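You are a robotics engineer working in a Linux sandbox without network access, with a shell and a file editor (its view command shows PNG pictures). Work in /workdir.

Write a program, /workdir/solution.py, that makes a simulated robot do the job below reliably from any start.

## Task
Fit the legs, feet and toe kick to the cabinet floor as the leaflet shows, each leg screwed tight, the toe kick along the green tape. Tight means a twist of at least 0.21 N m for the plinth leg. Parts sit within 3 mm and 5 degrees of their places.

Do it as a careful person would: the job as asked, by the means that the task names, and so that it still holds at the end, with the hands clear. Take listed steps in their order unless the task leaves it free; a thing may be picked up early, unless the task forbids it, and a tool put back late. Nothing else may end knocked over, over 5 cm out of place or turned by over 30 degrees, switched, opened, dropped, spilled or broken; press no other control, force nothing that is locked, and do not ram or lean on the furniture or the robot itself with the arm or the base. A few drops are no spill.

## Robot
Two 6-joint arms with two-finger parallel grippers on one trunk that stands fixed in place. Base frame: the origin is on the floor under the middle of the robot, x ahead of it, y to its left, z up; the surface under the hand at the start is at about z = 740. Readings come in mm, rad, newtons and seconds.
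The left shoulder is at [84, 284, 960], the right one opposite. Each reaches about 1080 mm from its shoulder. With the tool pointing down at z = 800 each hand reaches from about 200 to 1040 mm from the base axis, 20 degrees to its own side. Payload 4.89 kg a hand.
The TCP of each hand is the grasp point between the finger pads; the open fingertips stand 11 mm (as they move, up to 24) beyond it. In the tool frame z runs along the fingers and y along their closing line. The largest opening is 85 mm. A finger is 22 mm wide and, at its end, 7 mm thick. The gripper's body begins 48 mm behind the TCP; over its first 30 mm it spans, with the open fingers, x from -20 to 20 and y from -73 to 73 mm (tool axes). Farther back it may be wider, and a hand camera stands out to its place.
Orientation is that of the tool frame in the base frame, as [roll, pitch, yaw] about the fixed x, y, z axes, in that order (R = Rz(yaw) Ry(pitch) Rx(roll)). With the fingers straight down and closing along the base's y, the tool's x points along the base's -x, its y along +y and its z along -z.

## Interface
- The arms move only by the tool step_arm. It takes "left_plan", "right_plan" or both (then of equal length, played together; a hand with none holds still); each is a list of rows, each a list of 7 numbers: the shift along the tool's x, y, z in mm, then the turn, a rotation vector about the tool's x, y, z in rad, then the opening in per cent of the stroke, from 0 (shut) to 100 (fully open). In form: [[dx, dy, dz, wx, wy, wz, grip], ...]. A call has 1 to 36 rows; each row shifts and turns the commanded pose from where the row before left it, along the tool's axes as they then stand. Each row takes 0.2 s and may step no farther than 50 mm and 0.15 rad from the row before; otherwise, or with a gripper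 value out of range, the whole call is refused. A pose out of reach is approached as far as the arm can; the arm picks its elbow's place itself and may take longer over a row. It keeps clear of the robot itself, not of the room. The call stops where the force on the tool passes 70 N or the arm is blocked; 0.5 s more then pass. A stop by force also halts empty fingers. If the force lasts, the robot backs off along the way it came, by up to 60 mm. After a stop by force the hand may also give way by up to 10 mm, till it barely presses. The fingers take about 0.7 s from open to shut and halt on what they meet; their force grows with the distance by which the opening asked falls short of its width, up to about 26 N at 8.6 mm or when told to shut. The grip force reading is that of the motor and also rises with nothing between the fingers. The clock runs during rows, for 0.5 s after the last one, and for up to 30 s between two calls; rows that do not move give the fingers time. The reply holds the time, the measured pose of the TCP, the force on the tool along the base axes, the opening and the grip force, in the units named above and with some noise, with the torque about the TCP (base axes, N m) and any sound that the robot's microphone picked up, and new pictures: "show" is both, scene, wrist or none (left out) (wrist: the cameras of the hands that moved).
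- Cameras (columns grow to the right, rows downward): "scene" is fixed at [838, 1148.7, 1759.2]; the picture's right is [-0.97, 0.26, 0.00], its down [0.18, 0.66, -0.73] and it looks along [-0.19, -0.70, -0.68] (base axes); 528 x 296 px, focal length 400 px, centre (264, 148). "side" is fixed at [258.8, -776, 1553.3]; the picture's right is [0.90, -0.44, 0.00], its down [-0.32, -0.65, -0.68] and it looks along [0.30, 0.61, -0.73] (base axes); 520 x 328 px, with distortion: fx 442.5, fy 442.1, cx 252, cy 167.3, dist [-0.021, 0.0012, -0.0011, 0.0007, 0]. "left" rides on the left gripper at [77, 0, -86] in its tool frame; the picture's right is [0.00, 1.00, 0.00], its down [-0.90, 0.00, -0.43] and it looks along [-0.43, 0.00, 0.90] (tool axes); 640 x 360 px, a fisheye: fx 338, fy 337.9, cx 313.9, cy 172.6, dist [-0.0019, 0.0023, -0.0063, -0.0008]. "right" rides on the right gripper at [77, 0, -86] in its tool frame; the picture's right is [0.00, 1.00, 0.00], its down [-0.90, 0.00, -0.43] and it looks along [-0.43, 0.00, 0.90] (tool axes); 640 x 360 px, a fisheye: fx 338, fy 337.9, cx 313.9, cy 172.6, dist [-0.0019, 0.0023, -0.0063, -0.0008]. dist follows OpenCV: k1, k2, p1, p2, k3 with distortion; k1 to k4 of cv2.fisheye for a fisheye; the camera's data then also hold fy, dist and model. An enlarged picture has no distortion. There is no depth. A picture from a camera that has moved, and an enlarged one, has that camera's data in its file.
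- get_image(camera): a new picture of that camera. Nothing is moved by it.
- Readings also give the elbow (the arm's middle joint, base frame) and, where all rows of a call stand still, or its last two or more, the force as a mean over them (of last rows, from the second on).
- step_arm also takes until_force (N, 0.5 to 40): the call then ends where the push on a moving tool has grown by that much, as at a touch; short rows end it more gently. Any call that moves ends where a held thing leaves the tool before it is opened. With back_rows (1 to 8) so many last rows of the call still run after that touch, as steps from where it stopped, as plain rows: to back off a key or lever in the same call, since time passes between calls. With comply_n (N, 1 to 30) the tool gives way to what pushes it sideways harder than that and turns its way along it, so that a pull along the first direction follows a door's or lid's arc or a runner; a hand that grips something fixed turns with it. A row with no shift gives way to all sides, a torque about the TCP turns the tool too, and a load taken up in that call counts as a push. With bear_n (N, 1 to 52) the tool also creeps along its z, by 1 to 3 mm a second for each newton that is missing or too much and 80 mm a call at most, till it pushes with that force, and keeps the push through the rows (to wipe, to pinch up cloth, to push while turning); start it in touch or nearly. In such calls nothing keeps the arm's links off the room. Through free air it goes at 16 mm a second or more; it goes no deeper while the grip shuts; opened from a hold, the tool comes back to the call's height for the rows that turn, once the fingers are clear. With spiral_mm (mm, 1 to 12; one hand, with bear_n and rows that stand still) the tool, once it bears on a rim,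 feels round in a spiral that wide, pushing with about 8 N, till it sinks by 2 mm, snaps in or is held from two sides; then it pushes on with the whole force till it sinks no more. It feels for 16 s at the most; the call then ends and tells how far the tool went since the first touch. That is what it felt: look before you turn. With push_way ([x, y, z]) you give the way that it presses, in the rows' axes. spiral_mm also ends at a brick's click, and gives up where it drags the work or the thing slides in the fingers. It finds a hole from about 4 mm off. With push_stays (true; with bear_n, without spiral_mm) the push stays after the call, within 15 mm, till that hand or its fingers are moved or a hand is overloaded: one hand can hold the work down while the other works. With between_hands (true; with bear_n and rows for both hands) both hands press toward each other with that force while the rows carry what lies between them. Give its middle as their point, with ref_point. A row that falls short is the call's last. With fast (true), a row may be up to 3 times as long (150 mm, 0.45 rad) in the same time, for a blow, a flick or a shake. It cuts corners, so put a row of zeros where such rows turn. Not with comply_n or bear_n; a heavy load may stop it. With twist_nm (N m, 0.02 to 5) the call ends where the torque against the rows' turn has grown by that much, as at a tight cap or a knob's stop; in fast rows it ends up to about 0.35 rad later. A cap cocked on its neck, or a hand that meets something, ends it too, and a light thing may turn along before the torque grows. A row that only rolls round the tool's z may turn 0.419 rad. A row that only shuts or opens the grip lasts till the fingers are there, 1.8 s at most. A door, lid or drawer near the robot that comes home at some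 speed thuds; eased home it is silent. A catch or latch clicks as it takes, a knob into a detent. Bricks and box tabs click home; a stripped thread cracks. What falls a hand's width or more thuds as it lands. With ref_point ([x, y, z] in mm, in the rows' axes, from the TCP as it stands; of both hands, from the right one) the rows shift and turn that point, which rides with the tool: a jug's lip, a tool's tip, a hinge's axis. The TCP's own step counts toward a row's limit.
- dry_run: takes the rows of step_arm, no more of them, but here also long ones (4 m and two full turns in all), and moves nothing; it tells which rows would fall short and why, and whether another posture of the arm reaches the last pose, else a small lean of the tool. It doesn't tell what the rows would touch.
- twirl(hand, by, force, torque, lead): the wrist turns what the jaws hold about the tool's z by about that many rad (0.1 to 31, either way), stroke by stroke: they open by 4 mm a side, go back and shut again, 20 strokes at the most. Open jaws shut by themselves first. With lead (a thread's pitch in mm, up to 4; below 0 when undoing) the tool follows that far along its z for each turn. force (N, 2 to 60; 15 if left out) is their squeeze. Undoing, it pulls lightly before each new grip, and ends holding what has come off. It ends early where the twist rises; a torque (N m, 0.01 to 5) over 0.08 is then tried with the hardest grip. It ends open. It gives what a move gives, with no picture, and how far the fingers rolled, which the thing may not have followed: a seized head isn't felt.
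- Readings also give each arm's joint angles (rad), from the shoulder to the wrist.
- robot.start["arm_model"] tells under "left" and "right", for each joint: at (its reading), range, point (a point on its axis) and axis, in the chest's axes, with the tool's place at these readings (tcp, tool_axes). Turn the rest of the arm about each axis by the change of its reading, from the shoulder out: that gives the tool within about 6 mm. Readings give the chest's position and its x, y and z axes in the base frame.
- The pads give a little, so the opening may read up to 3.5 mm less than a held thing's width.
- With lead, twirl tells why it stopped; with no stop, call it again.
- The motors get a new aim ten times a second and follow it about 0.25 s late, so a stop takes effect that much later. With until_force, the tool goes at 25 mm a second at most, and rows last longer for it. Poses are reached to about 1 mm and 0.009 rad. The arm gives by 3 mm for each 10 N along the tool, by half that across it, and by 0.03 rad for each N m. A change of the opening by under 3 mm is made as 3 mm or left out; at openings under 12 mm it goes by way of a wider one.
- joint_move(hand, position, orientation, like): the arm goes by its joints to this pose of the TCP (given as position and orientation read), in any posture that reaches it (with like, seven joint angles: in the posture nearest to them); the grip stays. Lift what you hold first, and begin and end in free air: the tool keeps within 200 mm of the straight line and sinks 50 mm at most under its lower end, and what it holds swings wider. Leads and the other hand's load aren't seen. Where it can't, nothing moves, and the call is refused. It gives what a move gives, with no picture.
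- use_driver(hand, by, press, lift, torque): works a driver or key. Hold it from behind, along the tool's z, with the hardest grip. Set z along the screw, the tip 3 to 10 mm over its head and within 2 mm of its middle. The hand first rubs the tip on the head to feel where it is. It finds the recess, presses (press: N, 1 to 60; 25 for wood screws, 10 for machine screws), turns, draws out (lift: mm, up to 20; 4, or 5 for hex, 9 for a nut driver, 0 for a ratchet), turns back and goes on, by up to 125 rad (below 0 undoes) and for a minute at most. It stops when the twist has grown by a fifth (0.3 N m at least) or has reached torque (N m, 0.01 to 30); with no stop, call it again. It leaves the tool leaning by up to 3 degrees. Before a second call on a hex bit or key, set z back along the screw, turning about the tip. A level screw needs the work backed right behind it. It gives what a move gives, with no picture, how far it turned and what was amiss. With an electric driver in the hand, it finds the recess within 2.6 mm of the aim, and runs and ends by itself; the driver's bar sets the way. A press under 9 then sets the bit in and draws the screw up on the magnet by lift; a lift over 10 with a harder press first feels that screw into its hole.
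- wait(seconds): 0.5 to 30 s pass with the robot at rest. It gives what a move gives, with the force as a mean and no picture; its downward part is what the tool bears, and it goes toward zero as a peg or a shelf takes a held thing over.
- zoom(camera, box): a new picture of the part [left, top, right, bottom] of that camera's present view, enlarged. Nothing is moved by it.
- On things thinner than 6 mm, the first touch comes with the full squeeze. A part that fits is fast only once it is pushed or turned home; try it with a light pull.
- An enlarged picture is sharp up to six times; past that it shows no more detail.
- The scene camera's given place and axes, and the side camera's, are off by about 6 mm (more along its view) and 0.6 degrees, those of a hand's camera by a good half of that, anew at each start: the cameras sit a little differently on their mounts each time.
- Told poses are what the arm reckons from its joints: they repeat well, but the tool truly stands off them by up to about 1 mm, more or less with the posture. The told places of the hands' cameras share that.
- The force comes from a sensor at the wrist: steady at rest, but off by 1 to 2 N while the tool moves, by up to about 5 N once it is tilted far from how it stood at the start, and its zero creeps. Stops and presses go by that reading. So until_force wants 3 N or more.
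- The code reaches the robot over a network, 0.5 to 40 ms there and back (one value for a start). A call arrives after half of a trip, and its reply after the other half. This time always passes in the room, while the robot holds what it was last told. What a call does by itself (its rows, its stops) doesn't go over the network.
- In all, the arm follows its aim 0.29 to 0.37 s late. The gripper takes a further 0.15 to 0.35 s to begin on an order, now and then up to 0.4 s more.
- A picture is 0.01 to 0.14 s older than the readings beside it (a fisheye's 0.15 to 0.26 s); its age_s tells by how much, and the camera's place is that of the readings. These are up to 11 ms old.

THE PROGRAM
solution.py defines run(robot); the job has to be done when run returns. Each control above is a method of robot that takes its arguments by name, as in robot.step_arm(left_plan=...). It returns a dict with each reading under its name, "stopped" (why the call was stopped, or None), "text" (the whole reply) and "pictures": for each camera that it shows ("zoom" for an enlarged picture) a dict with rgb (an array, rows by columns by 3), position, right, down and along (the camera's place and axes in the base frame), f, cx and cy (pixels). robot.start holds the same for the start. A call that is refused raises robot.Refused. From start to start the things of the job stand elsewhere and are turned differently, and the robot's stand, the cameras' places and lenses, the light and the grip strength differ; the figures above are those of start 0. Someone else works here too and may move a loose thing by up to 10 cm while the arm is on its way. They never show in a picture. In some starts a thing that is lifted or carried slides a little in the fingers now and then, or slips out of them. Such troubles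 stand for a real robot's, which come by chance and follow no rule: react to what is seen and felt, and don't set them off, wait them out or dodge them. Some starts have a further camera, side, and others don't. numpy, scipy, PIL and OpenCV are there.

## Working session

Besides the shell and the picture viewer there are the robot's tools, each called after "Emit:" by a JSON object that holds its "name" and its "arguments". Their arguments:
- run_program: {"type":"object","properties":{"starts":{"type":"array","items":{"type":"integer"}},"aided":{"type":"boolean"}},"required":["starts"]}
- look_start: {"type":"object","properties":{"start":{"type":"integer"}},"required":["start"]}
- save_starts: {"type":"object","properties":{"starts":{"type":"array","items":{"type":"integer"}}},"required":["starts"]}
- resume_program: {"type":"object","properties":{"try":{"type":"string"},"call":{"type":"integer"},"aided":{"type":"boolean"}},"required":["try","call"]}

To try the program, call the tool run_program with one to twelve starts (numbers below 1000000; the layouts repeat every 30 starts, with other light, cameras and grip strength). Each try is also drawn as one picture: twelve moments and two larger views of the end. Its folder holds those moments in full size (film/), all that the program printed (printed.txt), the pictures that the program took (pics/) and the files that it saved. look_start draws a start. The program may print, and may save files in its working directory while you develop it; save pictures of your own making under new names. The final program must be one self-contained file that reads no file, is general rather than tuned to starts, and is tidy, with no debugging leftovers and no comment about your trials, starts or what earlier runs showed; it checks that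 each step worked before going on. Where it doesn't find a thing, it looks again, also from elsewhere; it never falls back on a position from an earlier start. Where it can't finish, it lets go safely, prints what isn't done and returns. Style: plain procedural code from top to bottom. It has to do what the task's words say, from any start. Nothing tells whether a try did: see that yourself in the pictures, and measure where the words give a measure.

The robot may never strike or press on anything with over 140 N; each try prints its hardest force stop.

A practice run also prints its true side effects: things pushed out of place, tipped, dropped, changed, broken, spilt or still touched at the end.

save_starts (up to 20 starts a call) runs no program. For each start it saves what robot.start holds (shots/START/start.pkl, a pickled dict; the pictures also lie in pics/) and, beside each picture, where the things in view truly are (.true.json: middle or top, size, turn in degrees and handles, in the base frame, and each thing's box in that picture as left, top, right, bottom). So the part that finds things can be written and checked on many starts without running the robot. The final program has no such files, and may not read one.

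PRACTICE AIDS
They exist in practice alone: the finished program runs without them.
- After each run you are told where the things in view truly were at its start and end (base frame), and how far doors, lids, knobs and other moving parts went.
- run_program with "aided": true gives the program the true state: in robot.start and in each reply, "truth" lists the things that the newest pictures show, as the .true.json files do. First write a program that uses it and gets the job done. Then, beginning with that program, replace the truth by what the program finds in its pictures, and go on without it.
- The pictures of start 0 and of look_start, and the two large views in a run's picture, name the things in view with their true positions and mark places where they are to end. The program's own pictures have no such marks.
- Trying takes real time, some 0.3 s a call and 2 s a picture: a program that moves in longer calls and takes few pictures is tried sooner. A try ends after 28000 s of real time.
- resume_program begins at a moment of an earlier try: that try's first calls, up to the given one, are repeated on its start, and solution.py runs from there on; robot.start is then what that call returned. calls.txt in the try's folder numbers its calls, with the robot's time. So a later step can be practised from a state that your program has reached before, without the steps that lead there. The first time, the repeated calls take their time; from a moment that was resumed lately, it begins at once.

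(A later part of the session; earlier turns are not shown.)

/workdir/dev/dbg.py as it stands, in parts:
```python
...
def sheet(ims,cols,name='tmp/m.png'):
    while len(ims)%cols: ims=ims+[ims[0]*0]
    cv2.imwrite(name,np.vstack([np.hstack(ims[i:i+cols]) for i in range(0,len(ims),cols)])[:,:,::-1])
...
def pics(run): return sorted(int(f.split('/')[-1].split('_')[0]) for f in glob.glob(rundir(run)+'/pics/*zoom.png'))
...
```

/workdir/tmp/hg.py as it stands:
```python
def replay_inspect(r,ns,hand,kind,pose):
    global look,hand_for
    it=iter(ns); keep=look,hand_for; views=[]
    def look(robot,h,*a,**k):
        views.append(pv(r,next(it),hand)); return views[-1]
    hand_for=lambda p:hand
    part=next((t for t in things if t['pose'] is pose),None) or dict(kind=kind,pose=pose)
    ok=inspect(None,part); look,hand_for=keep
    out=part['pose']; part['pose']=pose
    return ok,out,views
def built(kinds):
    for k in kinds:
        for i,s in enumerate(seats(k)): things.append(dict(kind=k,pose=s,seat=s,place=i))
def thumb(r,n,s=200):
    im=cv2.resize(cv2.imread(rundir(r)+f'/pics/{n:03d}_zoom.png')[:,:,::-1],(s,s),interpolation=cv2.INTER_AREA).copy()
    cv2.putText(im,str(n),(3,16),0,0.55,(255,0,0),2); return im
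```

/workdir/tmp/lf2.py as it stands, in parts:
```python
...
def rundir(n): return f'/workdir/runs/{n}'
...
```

Emit:
{"name": "run_program", "arguments": {"starts": [1045,1046,1047,1048,1049,1050,1051,1052]}}

```text
start 1045: the program ran to its end; ended at 1856 s after 564 calls; force stops 0; side effects: none; picture: runs/036_start1045/film.png
truly, at the start (base frame, mm): leg socket middle [651.0, 358.0, 753.0], turned 54.0 degrees; glide foot middle [843.0, -100.0, 757.0], turned -109.0 degrees; leg socket middle [955.0, 312.0, 753.0], turned -81.0 degrees; glide foot middle [649.0, -201.0, 757.0], turned -63.0 degrees; leg socket middle [892.0, 519.0, 753.0], turned -152.0 degrees; glide foot middle [513.0, -237.0, 757.0], turned -115.0 degrees; leg socket middle [705.0, 475.0, 753.0], turned 164.0 degrees; glide foot middle [749.0, -177.0, 757.0], turned 174.0 degrees; toe kick hanger middle [605.0, -484.0, 748.0], turned -70.0 degrees; toe kick hanger middle [674.0, -281.0, 748.0], turned 76.0 degrees; toe kick board middle [740.0, -411.0, 794.0], turned 180.0 degrees; plinth leg middle [522.0, 208.0, 755.0], turned -112.0 degrees; plinth leg middle [621.0, 492.0, 756.0], turned -102.0 degrees; plinth leg middle [788.0, 238.0, 756.0], turned -101.0 degrees; plinth leg middle [870.0, 390.0, 783.0], turned -90.0 degrees
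truly, at the end (base frame, mm): leg socket middle [752.0, 145.0, 771.0], turned 90.0 degrees; glide foot middle [628.0, 145.0, 846.0], turned -150.0 degrees; leg socket middle [628.0, 145.0, 771.0], turned 90.0 degrees; glide foot middle [752.0, -105.0, 846.0], turned -133.0 degrees; leg socket middle [752.0, -105.0, 771.0], turned -90.0 degrees; glide foot middle [628.0, -106.0, 846.0], turned -125.0 degrees; leg socket middle [628.0, -106.0, 771.0], turned -90.0 degrees; glide foot middle [752.0, 144.0, 846.0], turned 14.0 degrees; toe kick hanger middle [763.0, -105.0, 793.0], turned -91.0 degrees; toe kick hanger middle [762.0, 145.0, 793.0], turned -90.0 degrees; toe kick board middle [795.0, 20.0, 808.0], turned -90.0 degrees; plinth leg middle [628.0, 145.0, 806.0], turned 155.0 degrees; plinth leg middle [752.0, 145.0, 806.0], turned 77.0 degrees; plinth leg middle [628.0, -105.0, 806.0], turned 65.0 degrees; plinth leg middle [752.0, -105.0, 806.0], turned 44.0 degrees
All parts are fitted, and the legs are tight.

start 1046: the program ran to its end; ended at 1882 s after 571 calls; force stops 0; side effects: none; picture: runs/036_start1046/film.png
truly, at the start (base frame, mm): leg socket middle [575.0, 277.0, 753.0], turned 64.0 degrees; glide foot middle [560.0, -217.0, 757.0], turned -132.0 degrees; leg socket middle [479.0, 489.0, 753.0], turned -74.0 degrees; glide foot middle [561.0, -506.0, 757.0], turned 113.0 degrees; leg socket middle [576.0, 468.0, 753.0], turned 70.0 degrees; glide foot middle [755.0, -182.0, 757.0], turned -155.0 degrees; leg socket middle [716.0, 538.0, 753.0], turned 169.0 degrees; glide foot middle [730.0, -59.0, 757.0], turned 126.0 degrees; toe kick hanger middle [481.0, -333.0, 748.0], turned 28.0 degrees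; toe kick hanger middle [337.0, -83.0, 748.0], turned 163.0 degrees; toe kick board middle [640.0, -411.0, 794.0], turned 180.0 degrees; plinth leg middle [740.0, 45.0, 756.0], turned 85.0 degrees; plinth leg middle [638.0, 345.0, 756.0], turned 179.0 degrees; plinth leg middle [803.0, 72.0, 756.0], turned 40.0 degrees; plinth leg middle [790.0, 195.0, 756.0], turned 43.0 degrees
truly, at the end (base frame, mm): leg socket middle [652.0, -105.0, 771.0], turned -91.0 degrees; glide foot middle [527.0, 145.0, 846.0], turned -92.0 degrees; leg socket middle [528.0, 145.0, 771.0], turned 90.0 degrees; glide foot middle [652.0, 145.0, 846.0], turned 130.0 degrees; leg socket middle [528.0, -105.0, 771.0], turned 90.0 degrees; glide foot middle [652.0, -105.0, 846.0], turned -156.0 degrees; leg socket middle [652.0, 145.0, 771.0], turned -90.0 degrees; glide foot middle [528.0, -105.0, 846.0], turned 46.0 degrees; toe kick hanger middle [663.0, 145.0, 793.0], turned -89.0 degrees; toe kick hanger middle [663.0, -105.0, 793.0], turned -90.0 degrees; toe kick board middle [696.0, 20.0, 808.0], turned -90.0 degrees; plinth leg middle [528.0, -105.0, 806.0], turned 101.0 degrees; plinth leg middle [652.0, -105.0, 806.0], turned 86.0 degrees; plinth leg middle [528.0, 145.0, 806.0], turned -86.0 degrees; plinth leg middle [652.0, 145.0, 806.0], turned 40.0 degrees
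Setback: the foot seems to have been moved.
Setback: a foot was not where it had been.
All parts are fitted, and the legs are tight.

start 1047: the program ran to its end; ended at 1842 s after 551 calls; force stops 0; side effects: none; picture: runs/036_start1047/film.png
truly, at the start (base frame, mm): leg socket middle [545.0, 167.0, 753.0], turned -85.0 degrees; glide foot middle [1023.0, -288.0, 757.0], turned 163.0 degrees; leg socket middle [498.0, 388.0, 753.0], turned -154.0 degrees; glide foot middle [895.0, -204.0, 757.0], turned -116.0 degrees; leg socket middle [515.0, -118.0, 753.0], turned 65.0 degrees; glide foot middle [885.0, -21.0, 757.0], turned -22.0 degrees; leg socket middle [866.0, 113.0, 753.0], turned -177.0 degrees; glide foot middle [957.0, -403.0, 757.0], turned 173.0 degrees; toe kick hanger middle [524.0, -289.0, 748.0], turned 46.0 degrees; toe kick hanger middle [667.0, -363.0, 748.0], turned -72.0 degrees; toe kick board middle [692.0, -622.0, 790.0], turned 159.0 degrees; plinth leg middle [709.0, 408.0, 756.0], turned -46.0 degrees; plinth leg middle [427.0, 221.0, 756.0], turned 39.0 degrees; plinth leg middle [816.0, 406.0, 756.0], turned 151.0 degrees; plinth leg middle [677.0, 263.0, 756.0], turned 66.0 degrees
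truly, at the end (base frame, mm): leg socket middle [752.0, 45.0, 771.0], turned -90.0 degrees; glide foot middle [628.0, 45.0, 846.0], turned -17.0 degrees; leg socket middle [751.0, -205.0, 771.0], turned 90.0 degrees; glide foot middle [752.0, -205.0, 846.0], turned -31.0 degrees; leg socket middle [628.0, -205.0, 771.0], turned 90.0 degrees; glide foot middle [752.0, 45.0, 846.0], turned -93.0 degrees; leg socket middle [628.0, 45.0, 771.0], turned -90.0 degrees; glide foot middle [628.0, -205.0, 846.0], turned -107.0 degrees; toe kick hanger middle [762.0, 45.0, 793.0], turned -89.0 degrees; toe kick hanger middle [762.0, -206.0, 793.0], turned -89.0 degrees; toe kick board middle [795.0, -80.0, 808.0], turned -90.0 degrees; plinth leg middle [752.0, -205.0, 806.0], turned 90.0 degrees; plinth leg middle [628.0, -205.0, 806.0], turned 88.0 degrees; plinth leg middle [752.0, 45.0, 806.0], turned 122.0 degrees; plinth leg middle [628.0, 45.0, 806.0], turned 90.0 degrees
Setback: stopped in row 1 (left hand): the held thing left the tool; the commanded pose is now the measured one.
Setback: the fingers have missed the hanger.
Setback: a hanger was not where it had been.
All parts are fitted, and the legs are tight.

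start 1048: the program ran to its end; ended at 1885 s after 580 calls; force stops 0; side effects: none; picture: runs/036_start1048/film.png
truly, at the start (base frame, mm): leg socket middle [740.0, 552.0, 753.0], turned 92.0 degrees; glide foot middle [577.0, -470.0, 757.0], turned -93.0 degrees; leg socket middle [549.0, 466.0, 753.0], turned -54.0 degrees; glide foot middle [574.0, -167.0, 757.0], turned -94.0 degrees; leg socket middle [553.0, 346.0, 753.0], turned -67.0 degrees; glide foot middle [825.0, -233.0, 757.0], turned 107.0 degrees; leg socket middle [950.0, 420.0, 753.0], turned -169.0 degrees; glide foot middle [722.0, -448.0, 757.0], turned -19.0 degrees; toe kick hanger middle [357.0, -134.0, 748.0], turned 96.0 degrees; toe kick hanger middle [513.0, -271.0, 748.0], turned 159.0 degrees; toe kick board middle [640.0, -361.0, 794.0], turned 180.0 degrees; plinth leg middle [447.0, 333.0, 756.0], turned -157.0 degrees; plinth leg middle [632.0, 583.0, 756.0], turned -130.0 degrees; plinth leg middle [436.0, 429.0, 756.0], turned 49.0 degrees; plinth leg middle [748.0, 212.0, 756.0], turned -115.0 degrees
truly, at the end (base frame, mm): leg socket middle [652.0, 195.0, 771.0], turned -90.0 degrees; glide foot middle [652.0, -56.0, 846.0], turned -93.0 degrees; leg socket middle [528.0, 194.0, 771.0], turned 90.0 degrees; glide foot middle [652.0, 195.0, 846.0], turned -18.0 degrees; leg socket middle [652.0, -55.0, 771.0], turned 90.0 degrees; glide foot middle [528.0, -55.0, 846.0], turned 7.0 degrees; leg socket middle [528.0, -56.0, 771.0], turned -90.0 degrees; glide foot middle [528.0, 195.0, 846.0], turned 93.0 degrees; toe kick hanger middle [663.0, -55.0, 793.0], turned -89.0 degrees; toe kick hanger middle [662.0, 195.0, 793.0], turned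 -89.0 degrees; toe kick board middle [696.0, 71.0, 808.0], turned -90.0 degrees; plinth leg middle [652.0, -55.0, 806.0], turned 93.0 degrees; plinth leg middle [652.0, 195.0, 806.0], turned 81.0 degrees; plinth leg middle [528.0, -55.0, 806.0], turned 91.0 degrees; plinth leg middle [528.0, 195.0, 806.0], turned -156.0 degrees
Setback: stopped in row 6 (right hand): the held thing left the tool; the commanded pose is now the measured one.
Setback: a foot was not where it had been.
Setback: a foot was not where it had been.
All parts are fitted, and the legs are tight.

start 1049: the program ran to its end; ended at 1753 s after 510 calls; force stops 0; side effects: none; picture: runs/036_start1049/film.png
truly, at the start (base frame, mm): leg socket middle [529.0, 140.0, 753.0], turned -11.0 degrees; glide foot middle [760.0, -345.0, 763.0], turned -90.0 degrees; leg socket middle [667.0, 401.0, 753.0], turned 19.0 degrees; glide foot middle [869.0, -230.0, 757.0], turned 1.0 degrees; leg socket middle [893.0, 89.0, 753.0], turned 97.0 degrees; glide foot middle [684.0, -318.0, 757.0], turned -11.0 degrees; leg socket middle [961.0, 280.0, 753.0], turned -52.0 degrees; glide foot middle [909.0, -359.0, 757.0], turned -152.0 degrees; toe kick hanger middle [496.0, -218.0, 748.0], turned -123.0 degrees; toe kick hanger middle [592.0, -389.0, 748.0], turned -74.0 degrees; toe kick board middle [740.0, -511.0, 794.0], turned 180.0 degrees; plinth leg middle [853.0, -136.0, 756.0], turned 89.0 degrees; plinth leg middle [879.0, -21.0, 756.0], turned 27.0 degrees; plinth leg middle [709.0, 140.0, 756.0], turned 165.0 degrees; plinth leg middle [779.0, 452.0, 756.0], turned 163.0 degrees
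truly, at the end (base frame, mm): leg socket middle [628.0, -205.0, 771.0], turned 90.0 degrees; glide foot middle [752.0, -205.0, 846.0], turned -120.0 degrees; leg socket middle [752.0, 45.0, 771.0], turned -90.0 degrees; glide foot middle [628.0, 45.0, 846.0], turned -161.0 degrees; leg socket middle [628.0, 45.0, 771.0], turned 90.0 degrees; glide foot middle [628.0, -205.0, 846.0], turned 129.0 degrees; leg socket middle [752.0, -204.0, 771.0], turned -90.0 degrees; glide foot middle [752.0, 45.0, 846.0], turned -168.0 degrees; toe kick hanger middle [762.0, -205.0, 793.0], turned -90.0 degrees; toe kick hanger middle [763.0, 45.0, 793.0], turned -90.0 degrees; toe kick board middle [796.0, -80.0, 808.0], turned -90.0 degrees; plinth leg middle [752.0, -205.0, 806.0], turned 81.0 degrees; plinth leg middle [628.0, -205.0, 806.0], turned 117.0 degrees; plinth leg middle [628.0, 45.0, 806.0], turned 120.0 degrees; plinth leg middle [752.0, 45.0, 806.0], turned 154.0 degrees
All parts are fitted, and the legs are tight.

start 1050: the program ran to its end; ended at 1791 s after 561 calls; force stops 0; side effects: none; picture: runs/036_start1050/film.png
truly, at the start (base frame, mm): leg socket middle [548.0, 372.0, 753.0], turned -118.0 degrees; glide foot middle [735.0, 74.0, 757.0], turned -63.0 degrees; leg socket middle [488.0, 499.0, 753.0], turned 143.0 degrees; glide foot middle [885.0, -194.0, 757.0], turned 4.0 degrees; leg socket middle [628.0, 573.0, 753.0], turned -53.0 degrees; glide foot middle [734.0, -73.0, 757.0], turned 101.0 degrees; leg socket middle [353.0, 324.0, 753.0], turned 154.0 degrees; glide foot middle [688.0, -484.0, 757.0], turned -102.0 degrees; toe kick hanger middle [453.0, -200.0, 748.0], turned 113.0 degrees; toe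 kick hanger middle [547.0, -271.0, 748.0], turned -79.0 degrees; toe kick board middle [640.0, -361.0, 794.0], turned 180.0 degrees; plinth leg middle [379.0, 62.0, 756.0], turned -78.0 degrees; plinth leg middle [634.0, 339.0, 756.0], turned 72.0 degrees; plinth leg middle [533.0, 292.0, 756.0], turned 155.0 degrees; plinth leg middle [772.0, 245.0, 756.0], turned 64.0 degrees
truly, at the end (base frame, mm): leg socket middle [652.0, -55.0, 771.0], turned -90.0 degrees; glide foot middle [652.0, 195.0, 846.0], turned -144.0 degrees; leg socket middle [528.0, -55.0, 771.0], turned -91.0 degrees; glide foot middle [528.0, 195.0, 846.0], turned -46.0 degrees; leg socket middle [528.0, 195.0, 771.0], turned 90.0 degrees; glide foot middle [652.0, -55.0, 846.0], turned 51.0 degrees; leg socket middle [652.0, 195.0, 771.0], turned 90.0 degrees; glide foot middle [528.0, -55.0, 846.0], turned 7.0 degrees; toe kick hanger middle [662.0, -55.0, 793.0], turned -92.0 degrees; toe kick hanger middle [662.0, 195.0, 793.0], turned -91.0 degrees; toe kick board middle [695.0, 69.0, 808.0], turned -90.0 degrees; plinth leg middle [652.0, -55.0, 806.0], turned 87.0 degrees; plinth leg middle [528.0, 195.0, 806.0], turned -140.0 degrees; plinth leg middle [652.0, 195.0, 806.0], turned 87.0 degrees; plinth leg middle [528.0, -55.0, 806.0], turned 117.0 degrees
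Setback: the socket seems to have been moved.
Setback: a socket was not where it had been.
All parts are fitted, and the legs are tight.

start 1051: the program ran to its end; ended at 1926 s after 593 calls; force stops 0; side effects: none; picture: runs/036_start1051/film.png
truly, at the start (base frame, mm): leg socket middle [457.0, 55.0, 753.0], turned 163.0 degrees; glide foot middle [682.0, -620.0, 757.0], turned 37.0 degrees; leg socket middle [575.0, 445.0, 753.0], turned 168.0 degrees; glide foot middle [909.0, -353.0, 757.0], turned -141.0 degrees; leg socket middle [468.0, 239.0, 753.0], turned -19.0 degrees; glide foot middle [526.0, -355.0, 757.0], turned -44.0 degrees; leg socket middle [909.0, 252.0, 753.0], turned 160.0 degrees; glide foot middle [760.0, -291.0, 758.0], turned -11.0 degrees; toe kick hanger middle [624.0, -347.0, 748.0], turned -145.0 degrees; toe kick hanger middle [819.0, -164.0, 748.0], turned 20.0 degrees; toe kick board middle [690.0, -511.0, 794.0], turned 180.0 degrees; plinth leg middle [785.0, 63.0, 756.0], turned -3.0 degrees; plinth leg middle [597.0, 278.0, 756.0], turned 22.0 degrees; plinth leg middle [791.0, 439.0, 756.0], turned -106.0 degrees; plinth leg middle [615.0, 187.0, 756.0], turned 13.0 degrees
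truly, at the end (base frame, mm): leg socket middle [579.0, 45.0, 771.0], turned -90.0 degrees; glide foot middle [578.0, 45.0, 846.0], turned -93.0 degrees; leg socket middle [702.0, -205.0, 771.0], turned 90.0 degrees; glide foot middle [702.0, -205.0, 846.0], turned -121.0 degrees; leg socket middle [702.0, 45.0, 771.0], turned -90.0 degrees; glide foot middle [702.0, 45.0, 846.0], turned -23.0 degrees; leg socket middle [578.0, -206.0, 771.0], turned 90.0 degrees; glide foot middle [578.0, -205.0, 846.0], turned 155.0 degrees; toe kick hanger middle [713.0, 45.0, 793.0], turned -90.0 degrees; toe kick hanger middle [713.0, -205.0, 793.0], turned -90.0 degrees; toe kick board middle [746.0, -80.0, 808.0], turned -90.0 degrees; plinth leg middle [578.0, 45.0, 806.0], turned -150.0 degrees; plinth leg middle [702.0, 45.0, 806.0], turned 75.0 degrees; plinth leg middle [702.0, -205.0, 806.0], turned 88.0 degrees; plinth leg middle [578.0, -205.0, 806.0], turned 86.0 degrees
Setback: stopped in row 11 (left hand): the held thing left the tool; the commanded pose is now the measured one.
Setback: a leg was not where it had been.
All parts are fitted, and the legs are tight.

start 1052: the program ran to its end; ended at 2425 s after 745 calls; force stops 1, the hardest at 83 N; side effects: none; picture: runs/036_start1052/film.png
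truly, at the start (base frame, mm): leg socket middle [899.0, 115.0, 753.0], turned 74.0 degrees; glide foot middle [577.0, -135.0, 757.0], turned 83.0 degrees; leg socket middle [556.0, 451.0, 753.0], turned -37.0 degrees; glide foot middle [981.0, -351.0, 757.0], turned -128.0 degrees; leg socket middle [754.0, 481.0, 753.0], turned 11.0 degrees; glide foot middle [616.0, -224.0, 757.0], turned 144.0 degrees; leg socket middle [545.0, 233.0, 753.0], turned 160.0 degrees; glide foot middle [904.0, -121.0, 757.0], turned 68.0 degrees; toe kick hanger middle [534.0, -379.0, 748.0], turned -157.0 degrees; toe kick hanger middle [736.0, -551.0, 748.0], turned -13.0 degrees; toe kick board middle [790.0, -461.0, 794.0], turned 180.0 degrees; plinth leg middle [921.0, 441.0, 756.0], turned 148.0 degrees; plinth leg middle [789.0, 349.0, 756.0], turned 167.0 degrees; plinth leg middle [986.0, 295.0, 756.0], turned 58.0 degrees; plinth leg middle [906.0, -21.0, 756.0], turned -81.0 degrees
truly, at the end (base frame, mm): leg socket middle [803.0, -155.0, 771.0], turned 90.0 degrees; glide foot middle [802.0, 95.0, 846.0], turned -71.0 degrees; leg socket middle [803.0, 95.0, 771.0], turned -90.0 degrees; glide foot middle [678.0, -155.0, 846.0], turned 92.0 degrees; leg socket middle [678.0, -155.0, 771.0], turned 89.0 degrees; glide foot middle [678.0, 95.0, 846.0], turned -176.0 degrees; leg socket middle [678.0, 95.0, 771.0], turned -90.0 degrees; glide foot middle [802.0, -155.0, 846.0], turned 95.0 degrees; toe kick hanger middle [812.0, -155.0, 793.0], turned -91.0 degrees; toe kick hanger middle [813.0, 94.0, 793.0], turned -90.0 degrees; toe kick board middle [846.0, -31.0, 808.0], turned -90.0 degrees; plinth leg middle [678.0, -155.0, 806.0], turned 154.0 degrees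; plinth leg middle [802.0, 95.0, 806.0], turned 99.0 degrees; plinth leg middle [678.0, 95.0, 806.0], turned 113.0 degrees; plinth leg middle [802.0, -155.0, 806.0], turned 82.0 degrees
Setback: stopped in row 36 (left hand): the held thing left the tool; the commanded pose is now the measured one.
Setback: stopped in row 3 (left hand): the force on the tool passed its limit at 83 N (the readings are from after the stop); the commanded pose is now the measured one.
Setback: a socket was not where it had been.
Setback: stopped in row 15 (right hand): the held thing left the tool; the commanded pose is now the measured one.
Setback: stopped in row 19 (left hand): the held thing left the tool; the commanded pose is now the measured one.
Setback: a socket was not where it had been.
Setback: a socket was not where it had been.
Setback: stopped in row 7 (right hand): the held thing left the tool; the commanded pose is now the measured one.
Setback: stopped in row 7 (right hand): the held thing left the tool; the commanded pose is now the measured one.
Setback: a hanger was not where it had been.
Setback: a hanger was not where it had been.
Setback: the foot seems to have been moved.
All parts are fitted, and the legs are tight.
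```

```bash
cd /workdir && export OMP_NUM_THREADS=1; cp solution.py tmp/final_v6.py; awk '$1>=66 && $1<=200{printf "%s:%s%s ", $1,$2,($4=="zoom"?"Z":"")}' runs/036_start1052/calls.txt; echo; ls runs/036_start1052/film
cat tmp/hg.py - <<'E' | ./t.sh
b='036_start1052'
Z=[int(l.split()[0]) for l in open(rundir(b)+'/calls.txt') if 'zoom' in l]
print(list(zip(pics(b),Z))[28:68])
sheet([thumb(b,n,170) for n in pics(b)[28:68]],8)
E
```

```text
66:192.6 67:192.6Z 68:199.2 69:199.3Z 70:205.3 71:205.3Z 72:209.3 73:209.4Z 74:242.7 75:242.8Z 76:247.2 77:247.2Z 78:249.5 79:256.4 80:256.4Z 81:259.5 82:260.7 83:262.7 84:264.6 85:269.9 86:270.0Z 87:272.7 88:276.5 89:278.0 90:279.7 91:282.1 92:283.6 93:283.6Z 94:288.0 95:288.1Z 96:294.1 97:294.1Z 98:298.6 99:298.6Z 100:300.6 101:307.3 102:307.3Z 103:310.2 104:311.4 105:312.5 106:315.1 107:317.0 108:323.3 109:323.3Z 110:326.1 111:329.9 112:331.2 113:332.9 114:338.3 115:342.9 116:342.9Z 117:347.4 118:347.4Z 119:353.3 120:356.5 121:357.8 122:357.8Z 123:362.2 124:362.3Z 125:364.5 126:369.7 127:369.7Z 128:372.7 129:373.8 130:376.0 131:378.0 132:386.3 133:387.2 134:388.6 135:390.3 136:392.6 137:394.4 138:394.4Z 139:398.8 140:398.8Z 141:405.0 142:409.6 143:409.6Z 144:414.1 145:414.1Z 146:419.9 147:424.9 148:425.0Z 149:429.4 150:429.4Z 151:433.9 152:436.4 153:436.5Z 154:439.6 155:440.8 156:441.9 157:443.0 158:445.0 159:447.0 160:449.3 161:449.4Z 162:452.2 163:453.5 164:454.5 165:455.5 166:457.2 167:462.7 168:464.1 169:465.8 170:470.8 171:472.1 172:472.1Z 173:476.6 174:476.6Z 175:482.7 176:487.2 177:487.3Z 178:491.7 179:491.7Z 180:497.4 181:502.4 182:502.4Z 183:506.9 184:506.9Z 185:514.7 186:514.7Z 187:519.3 188:519.3Z 189:524.0 190:524.0Z 191:536.7 192:536.8Z 193:541.2 194:541.2Z 195:546.7 196:546.7Z 197:551.1 198:551.1Z 199:557.0 200:557.0Z 
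00_0s.png
01_36s.png
02_108s.png
03_199s.png
04_326s.png
05_463s.png
06_733s.png
07_1067s.png
08_1432s.png
09_1712s.png
10_2120s.png
11_2425s.png
[(79, 62), (82, 64), (86, 67), (89, 69), (91, 71), (93, 73), (96, 75), (98, 77), (102, 80), (109, 86), (116, 93), (119, 95), (121, 97), (123, 99), (127, 102), (134, 109), (142, 116), (145, 118), (149, 122), (151, 124), (155, 127), (167, 138), (169, 140), (172, 143), (175, 145), (178, 148), (180, 150), (184, 153), (192, 161), (204, 172), (206, 174), (210, 177), (212, 179), (215, 182), (217, 184), (220, 186), (222, 188), (224, 190), (226, 192), (228, 194)]
```

View /workdir/tmp/m.png

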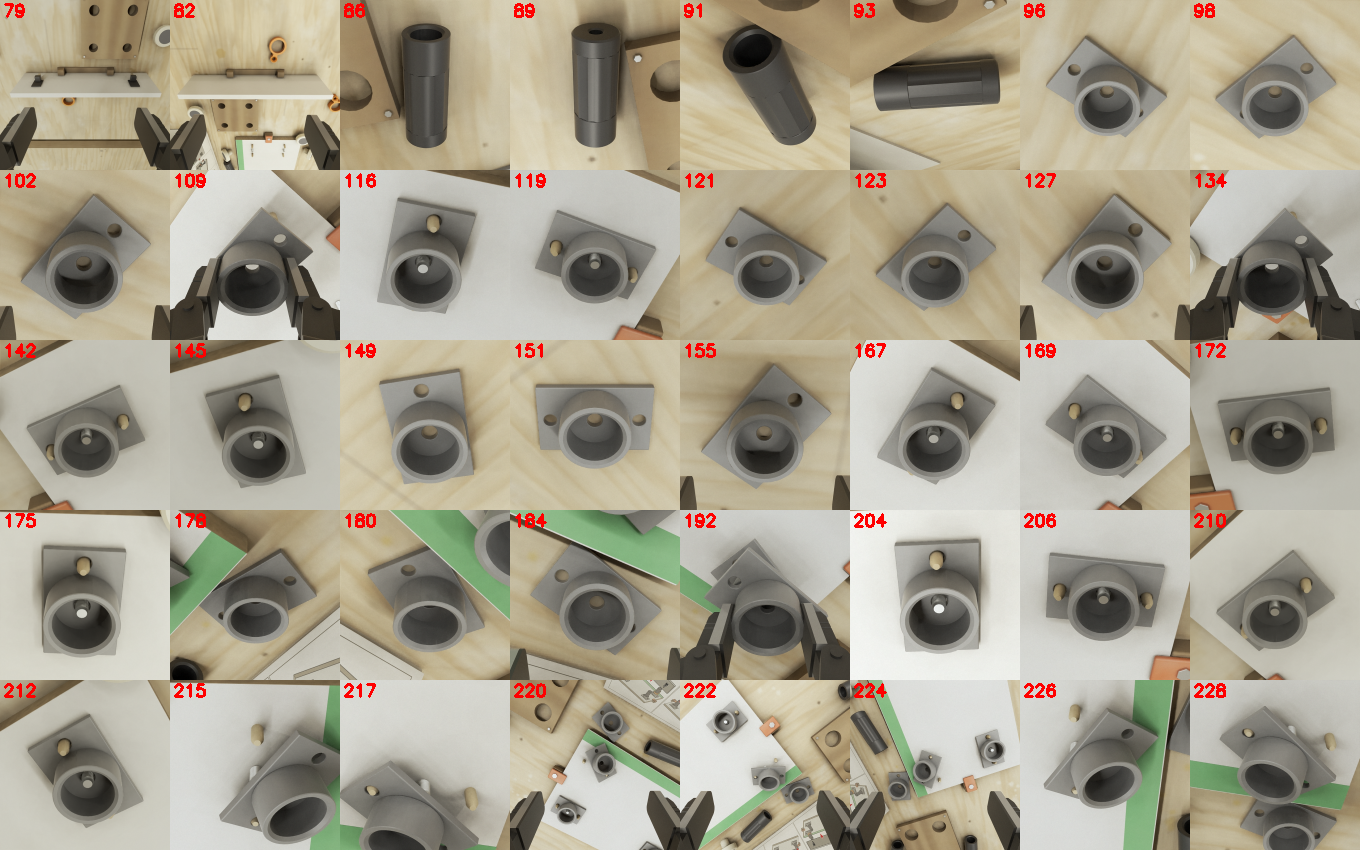

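```bash
cd /workdir/dev; wc -l [a-z]_*.py; cat j_hand.py
```

```text
   86 a_head.py
   93 b_kin.py
  136 c_shapes.py
   70 d_parts.py
  142 e_vision.py
  151 f_search.py
  235 g_move.py
  145 h_stock.py
  130 i_plan.py
  165 j_hand.py
  141 k_job.py
 1494 total


# ---------------------------------------------------------------- handling a part

def feel(robot, hand, pose, force):
    """Moves toward the pose, gently at both ends, till the push has grown by that force; gives how far it stays short."""
    fine = way(hand, tool_pose(hand), pose, 1.2)
    follow(robot, hand, fine[:-4][:10] + fine[12:-4:3] + fine[-4:], until_force=force)
    return norm(tool_pose(hand)[:3, 3] - pose[:3, 3])


def feel_around(robot, hand, force):
    """Bears down and circles till what the hand holds has found its way in."""
    note(robot.step_arm(**{hand + '_plan': [[0] * 7] * 6}, bear_n=force, spiral_mm=4,
                        push_way=(-tool_pose(hand)[2, :3]).tolist()))


def is_held(hand, plan):
    return abs(now[hand + '_gripper_width'] - plan['width']) < 3


def let_go(robot, hand, opening, rise=HOVER):
    set_fingers(robot, hand, opening)
    arms[hand]['load'] = None
    go(robot, hand, above(tool_pose(hand), rise), 12)


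def pick_up(robot, part, plan):
    hand, kind, tool = plan['hand'], part['kind'], part['pose'] @ plan['grip']
    park(robot, other_hand(hand))
    set_fingers(robot, hand, plan['opening'])
    travel(robot, hand, above(tool, HOVER), rest=4)
    only_hidden = 'doubted' in part and strayed(kind, part['pose'], part['doubted']) < 5
    if not only_hidden and not still_there([snap(robot, hand, corners(kind, part['pose']), 10)], part, 0.42):
        part['doubted'] = part['pose']
        raise Trouble(f'the {kind} seems to have been moved')
    if not follow(robot, hand, way(hand, tool_pose(hand), tool, 5), until_force=6)['stopped']:
        go(robot, hand, tool, exact=True)
        set_fingers(robot, hand, 0)
    if not is_held(hand, plan):
        let_go(robot, hand, plan['opening'])
        raise Trouble(f'the fingers have missed the {kind}')
    part['grip'] = inverse(part['pose']) @ tool_pose(hand)
    arms[hand]['load'] = part
    go(robot, hand, shift(z=max(plan['rise'], HOVER)) @ tool, 10)


def see_load(robot, part, plan):
    """Finds how the part sits in the fingers. Gives its goal, as the same pictures show what it goes onto."""
    hand, kind, end, tool = plan['hand'], part['kind'], plan['end'], tool_pose(plan['hand'])
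    pose = tool @ inverse(part['grip'])
    if not is_held(hand, plan):
        raise Trouble(f'the {kind} has slipped')
    if kind == 'board':
        if 'base' not in plan:
            return end @ part['grip']
        helper = other_hand(hand)
        clip = carry(pose, [(-20, 125 * np.sign(arms[helper]['base'][1] * pose[1, 1]), 30)])
        views = [look(robot, helper, clip, 300, 110, lean=50, heading=bearing(pose[:, 0]) + aside * DEG)
                 for aside in (-50, 50)]
        park(robot, helper)
    else:
        views = [snap(robot, hand, np.vstack([corners(kind, pose), corners(kind, end)]), 12)]
    closing = turn(z=bearing(part['grip'][:, 1]) - 90 * DEG)
    reaches = 4, 2.5, 1.5, 0.8, 0.5
    starts = [pose] if kind in ROUND else [pose @ turn(z=yaw * DEG) for yaw in (0, -7, 7)]
    pose, share = best_fit(views, kind, starts, (4, 1, 4, 0.001, 0.001, 4), reaches, axes=pose @ closing)
    starts = [above(tool, -sag) @ shift(aside) @ turn(y=swing / SHAPES[kind]['half'].max()) @ inverse(tool) @ pose
              for sag, aside, swing in itertools.product(range(0, 29, 7), (0, -6, 6), (0, -8, 8, -16, 16))]
    slid, better = best_fit(views, kind, starts, (4, 1, 4, 0.001, 8, 4), reaches, axes=pose @ closing, doubt=0.006)
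    if strayed(kind, slid, pose) > 1 and better > share + 0.02:
        pose, share = slid, better
    if share < 0.4:
        raise Trouble(f'the {kind} cannot be made out in the fingers')
    part['grip'] = inverse(pose) @ tool
    if base := plan.get('base'):
        others = [thing for thing in all_but(base) if thing is not part] + [dict(kind=kind, pose=pose)]
        seen, share = best_fit(views, base['kind'], [base['pose']], (1, 1, 0.5, 0.001, 0.001, 0.001), others=others)
        if share > 0.5:
            end = shift(*seen[:3, 3] - base['seat'][:3, 3]) @ end
    return end @ part['grip']


def tip_over(robot, part, plan):
    """Lets a part that stands tipped on the table fall upright between the fingers."""
    set_fingers(robot, plan['hand'], plan['release'])
    note(robot.wait(seconds=1))
    lowest = min(corners(part['kind'], part['pose']), key=lambda corner: corner[2])
    part['pose'] = shift(*lowest) @ turn(*-part['pose'][:3, 1] * tilt(TIPPED) * DEG) @ shift(*-lowest) @ part['pose']


def can_set_down(hand, part, tool, rise):
    width = now[hand + '_gripper_width']
    return all(clearance(hand, above(tool, height), width, all_but(part), spare=0) > -3 for height in (0, rise, HOVER))


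def put_down(robot, part, plan):
    hand, rise = plan['hand'], plan['rise']
    may_circle = 'base' in plan and part['kind'] != 'board'   # the board's pins would swing the hangers
    travel(robot, hand, shift(z=rise + 20) @ plan['end'] @ part['grip'], rest=4)
    for _ in range(3):
        goal = see_load(robot, part, plan)
        if not can_set_down(hand, part, goal, rise + 20):
            raise Trouble(f'the {part["kind"]} has slid too far in the fingers')
        go(robot, hand, shift(z=rise) @ goal, 10, exact=True)
        if feel(robot, hand, shift(z=-1) @ goal, 5) > 3 and may_circle and is_held(hand, plan):
            feel_around(robot, hand, 6)
        if tool_pose(hand)[2, 3] < goal[2, 3] + (2.5 if 'base' in plan else 8):
            part['pose'] = plan['end']
            if plan.get('tipped'):
                tip_over(robot, part, plan)
            let_go(robot, hand, plan['release'], max(rise, HOVER))
            return
        go(robot, hand, shift(z=goal[2, 3] + rise + 20 - tool_pose(hand)[2, 3]) @ tool_pose(hand), 8, rest=4)
    raise Trouble(f'the {part["kind"]} does not go down')


def move_part(robot, part, plan):
    part.setdefault('tried', []).append(plan['grip'])
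    pick_up(robot, part, plan)
    put_down(robot, part, plan)


def empty_hands(robot):
    """Puts back what a hand still holds; what has slipped out is expected on the table below."""
    for hand in HANDS:
        if part := arms[hand]['load']:
            if set_fingers(robot, hand, 0) > 4:
                back = part['pose'] @ part['grip']
                if not can_set_down(hand, part, back, 20):
                    back = part['pose'] @ part['tried'][-1]
                travel(robot, hand, shift(z=HOVER) @ back)
                feel(robot, hand, back, 5)
            else:
                part['pose'] = shift(*tool_pose(hand)[:2, 3], TABLE) @ resting(part['kind'], UPRIGHT)
            let_go(robot, hand, min(now[hand + '_gripper_width'] + 10, 85))


def stand_back(robot):
    try:
        empty_hands(robot)
        for hand in HANDS:
            park(robot, hand)
    except (Trouble, robot.Refused) as trouble:
        print(f'The hands could not be parked: {trouble}.')


def screw_tight(robot, leg, seat):
    """Takes the leg from above and turns it till the twist is well over what counts as tight."""
    hand = hand_for(seat[:3, 3])
    tool = shift(*carry(seat, (0, 0, 86))) @ turn(z=bearing(seat[:3, 3] - arms[hand]['base'])) @ DOWN
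    park(robot, other_hand(hand))
    set_fingers(robot, hand, 52)
    travel(robot, hand, above(tool, HOVER))
    tight = False
    if feel(robot, hand, tool, 6) < 2:
        for _ in range(5):
            reply = note(robot.twirl(hand=hand, by=31, force=15, torque=0.28, lead=1.25))
            if tight := 'rose to the torque' in reply['text']:
                break
    let_go(robot, hand, 52)
    if not tight:
        raise Trouble('the leg has not become tight')
    leg['pose'] = seat
    return True
```

```bash
cd /workdir/dev; cat k_job.py
```

```text
# ---------------------------------------------------------------- the job

NOT_FOUND = 'a part is nowhere to be found'


def seats(kind):
    floor, height = every('floor')[0]['pose'], FLOOR_TOP + PLACES[kind][0]
    spots = dict(hanger=STUDS[:2], board=[(116.1, 0)]).get(kind, STUDS)
    return [floor @ shift(x, y, height) @ turn(z=90 * DEG * (kind == 'socket')) for x, y in spots]


def free_seats(kind):
    taken = [part.get('place') for part in every(kind)]
    return {number: seat for number, seat in enumerate(seats(kind)) if number not in taken}


def sits_in(part, seat, proud=0.0):
    """Whether the part is in this seat, or stands over it by no more than proud."""
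    kind, off = part['kind'], inverse(seat) @ part['pose']
    x, y, z = middle(kind, off) - SHAPES[kind]['middle']
    yaw = 0 if kind in ROUND else wrap(bearing(off[:, 0]) / DEG, 180 if kind == 'socket' else 360)
    far, askew = (3, 5) if 'place' in part else (2.3, 3.5)   # to count as fitted, it first has to sit with some margin
    return norm([x, y, z - np.clip(z, -2, proud)]) < far and math.hypot(tilt(off), yaw) < askew


def set_aside(robot, part):
    """Moves the part to a free spot, or if it is hemmed in, one of its neighbours."""
    def apart(other):
        return norm(middle(other['kind'], other['pose']) - middle(part['kind'], part['pose']))

    for other in sorted((other for other in loose_parts() if apart(other) < 120), key=apart):
        if other is not part:
            locate(robot, other)
        if plan := plan_aside(other):
            move_part(robot, other, plan)
            if other is part:
                return
            break
    raise Trouble(f'there was no room to take hold of the {part["kind"]}')


def clear_seats(robot, kind):
    """Sets aside the parts that would be hit or shut in by those of this kind."""
    fitted = [dict(kind=kind, pose=seat) for seat in free_seats(kind).values()]
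    for part in [part for part in loose_parts() if part['kind'] != kind]:
        room = gap(corners(part['kind'], part['pose']), 0, fitted, 120)
        if room < 20 or room < 120 and is_shut_in(part, all_but(part) + fitted) and not is_shut_in(part, all_but(part)):
            locate(robot, part)
            set_aside(robot, part)


def is_held_down(part):
    locks = [other for other in every(LOCKED_BY.get(part['kind'])) if 'place' in other]
    return gap(corners(part['kind'], part['pose']), 0, locks) < 10


def check_fitted(robot):
    """Looks again at the fitted parts that nothing holds down; one that has left its place counts as loose."""
    strays = [part for part in things if 'place' in part and not is_held_down(part)
              and not (inspect(robot, part) and sits_in(part, part['seat']))]
    for part in strays:
        del part['place']
    if strays:
        raise Trouble(f'a {strays[0]["kind"]} has left its place')


def fit_part(robot, part):
    """Looks at the part and takes the next step with it, till it is seen to be in place."""
    kind, free, tight = part['kind'], free_seats(part['kind']), False
    thread = THREAD * (kind == 'leg')
    for _ in range(6):
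        locate(robot, part)
        if kind == 'board' and 'tried' in part:   # a pin may have pushed its hanger aside
            check_fitted(robot)
        number = min(free, key=lambda number: norm(free[number][:3, 3] - part['pose'][:3, 3]))
        if sits_in(part, free[number]) and (tight or not thread):
            part.update(place=number, seat=free[number])
            return
        if thread and not tight and sits_in(part, free[number], thread):
            tight = screw_tight(robot, part, free[number])
        elif plan := plan_move(part, [shift(z=thread) @ seat for seat in free.values()], PLACES[kind][1] + 4):
            base = min(every(PLACES[kind][2]), key=lambda thing: norm(thing['pose'][:2, 3] - plan['end'][:2, 3]))
            move_part(robot, part, dict(plan, base=base))
        else:
            set_aside(robot, part)
    raise Trouble(f'the {kind} does not come to sit in its place')


def next_kind():
    return next((kind for kind in PLACES if free_seats(kind)), None)


def fit_next(robot, kind):
    """Fits one part of this kind; if that fails, another one has its turn first."""
    clear_seats(robot, kind)
    parts = [part for part in loose_parts() if part['kind'] == kind]
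    if not parts:
        search(robot, kind)
        raise Trouble(NOT_FOUND if missing(kind) else f'a {kind} had to be searched for')
    things[:] = all_but(parts[0]) + parts[:1]
    fit_part(robot, parts[0])


def unfitted():
    return {kind: KIT[kind][0] - sum('place' in part for part in every(kind)) for kind in PLACES}


def assemble(robot):
    """Takes up the job from where it stands, and does the rest of it."""
    if 'table' not in now:
        take_stock(robot)
    if any(arms[hand]['load'] for hand in HANDS):
        empty_hands(robot)
        check_fitted(robot)
    while next_kind():
        fit_next(robot, next_kind())
    check_fitted(robot)


def run(robot):
    note(robot.start)
    for hand in HANDS:
        learn_arm(hand)
    fewest = math.inf
    while len(setbacks) < 12 and setbacks.count(NOT_FOUND) < 3:
        try:
            assemble(robot)
            break
        except (Trouble, robot.Refused) as trouble:
            print(f'Setback: {trouble}.')
            if sum(unfitted().values()) < fewest:
                fewest = sum(unfitted().values())
                setbacks.clear()
            setbacks.append(str(trouble))
    stand_back(robot)
    if any(unfitted().values()):
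        print('Not fitted:', ', '.join(f'{count} x {kind}' for kind, count in unfitted().items() if count))
    else:
        print('All parts are fitted, and the legs are tight.')
```

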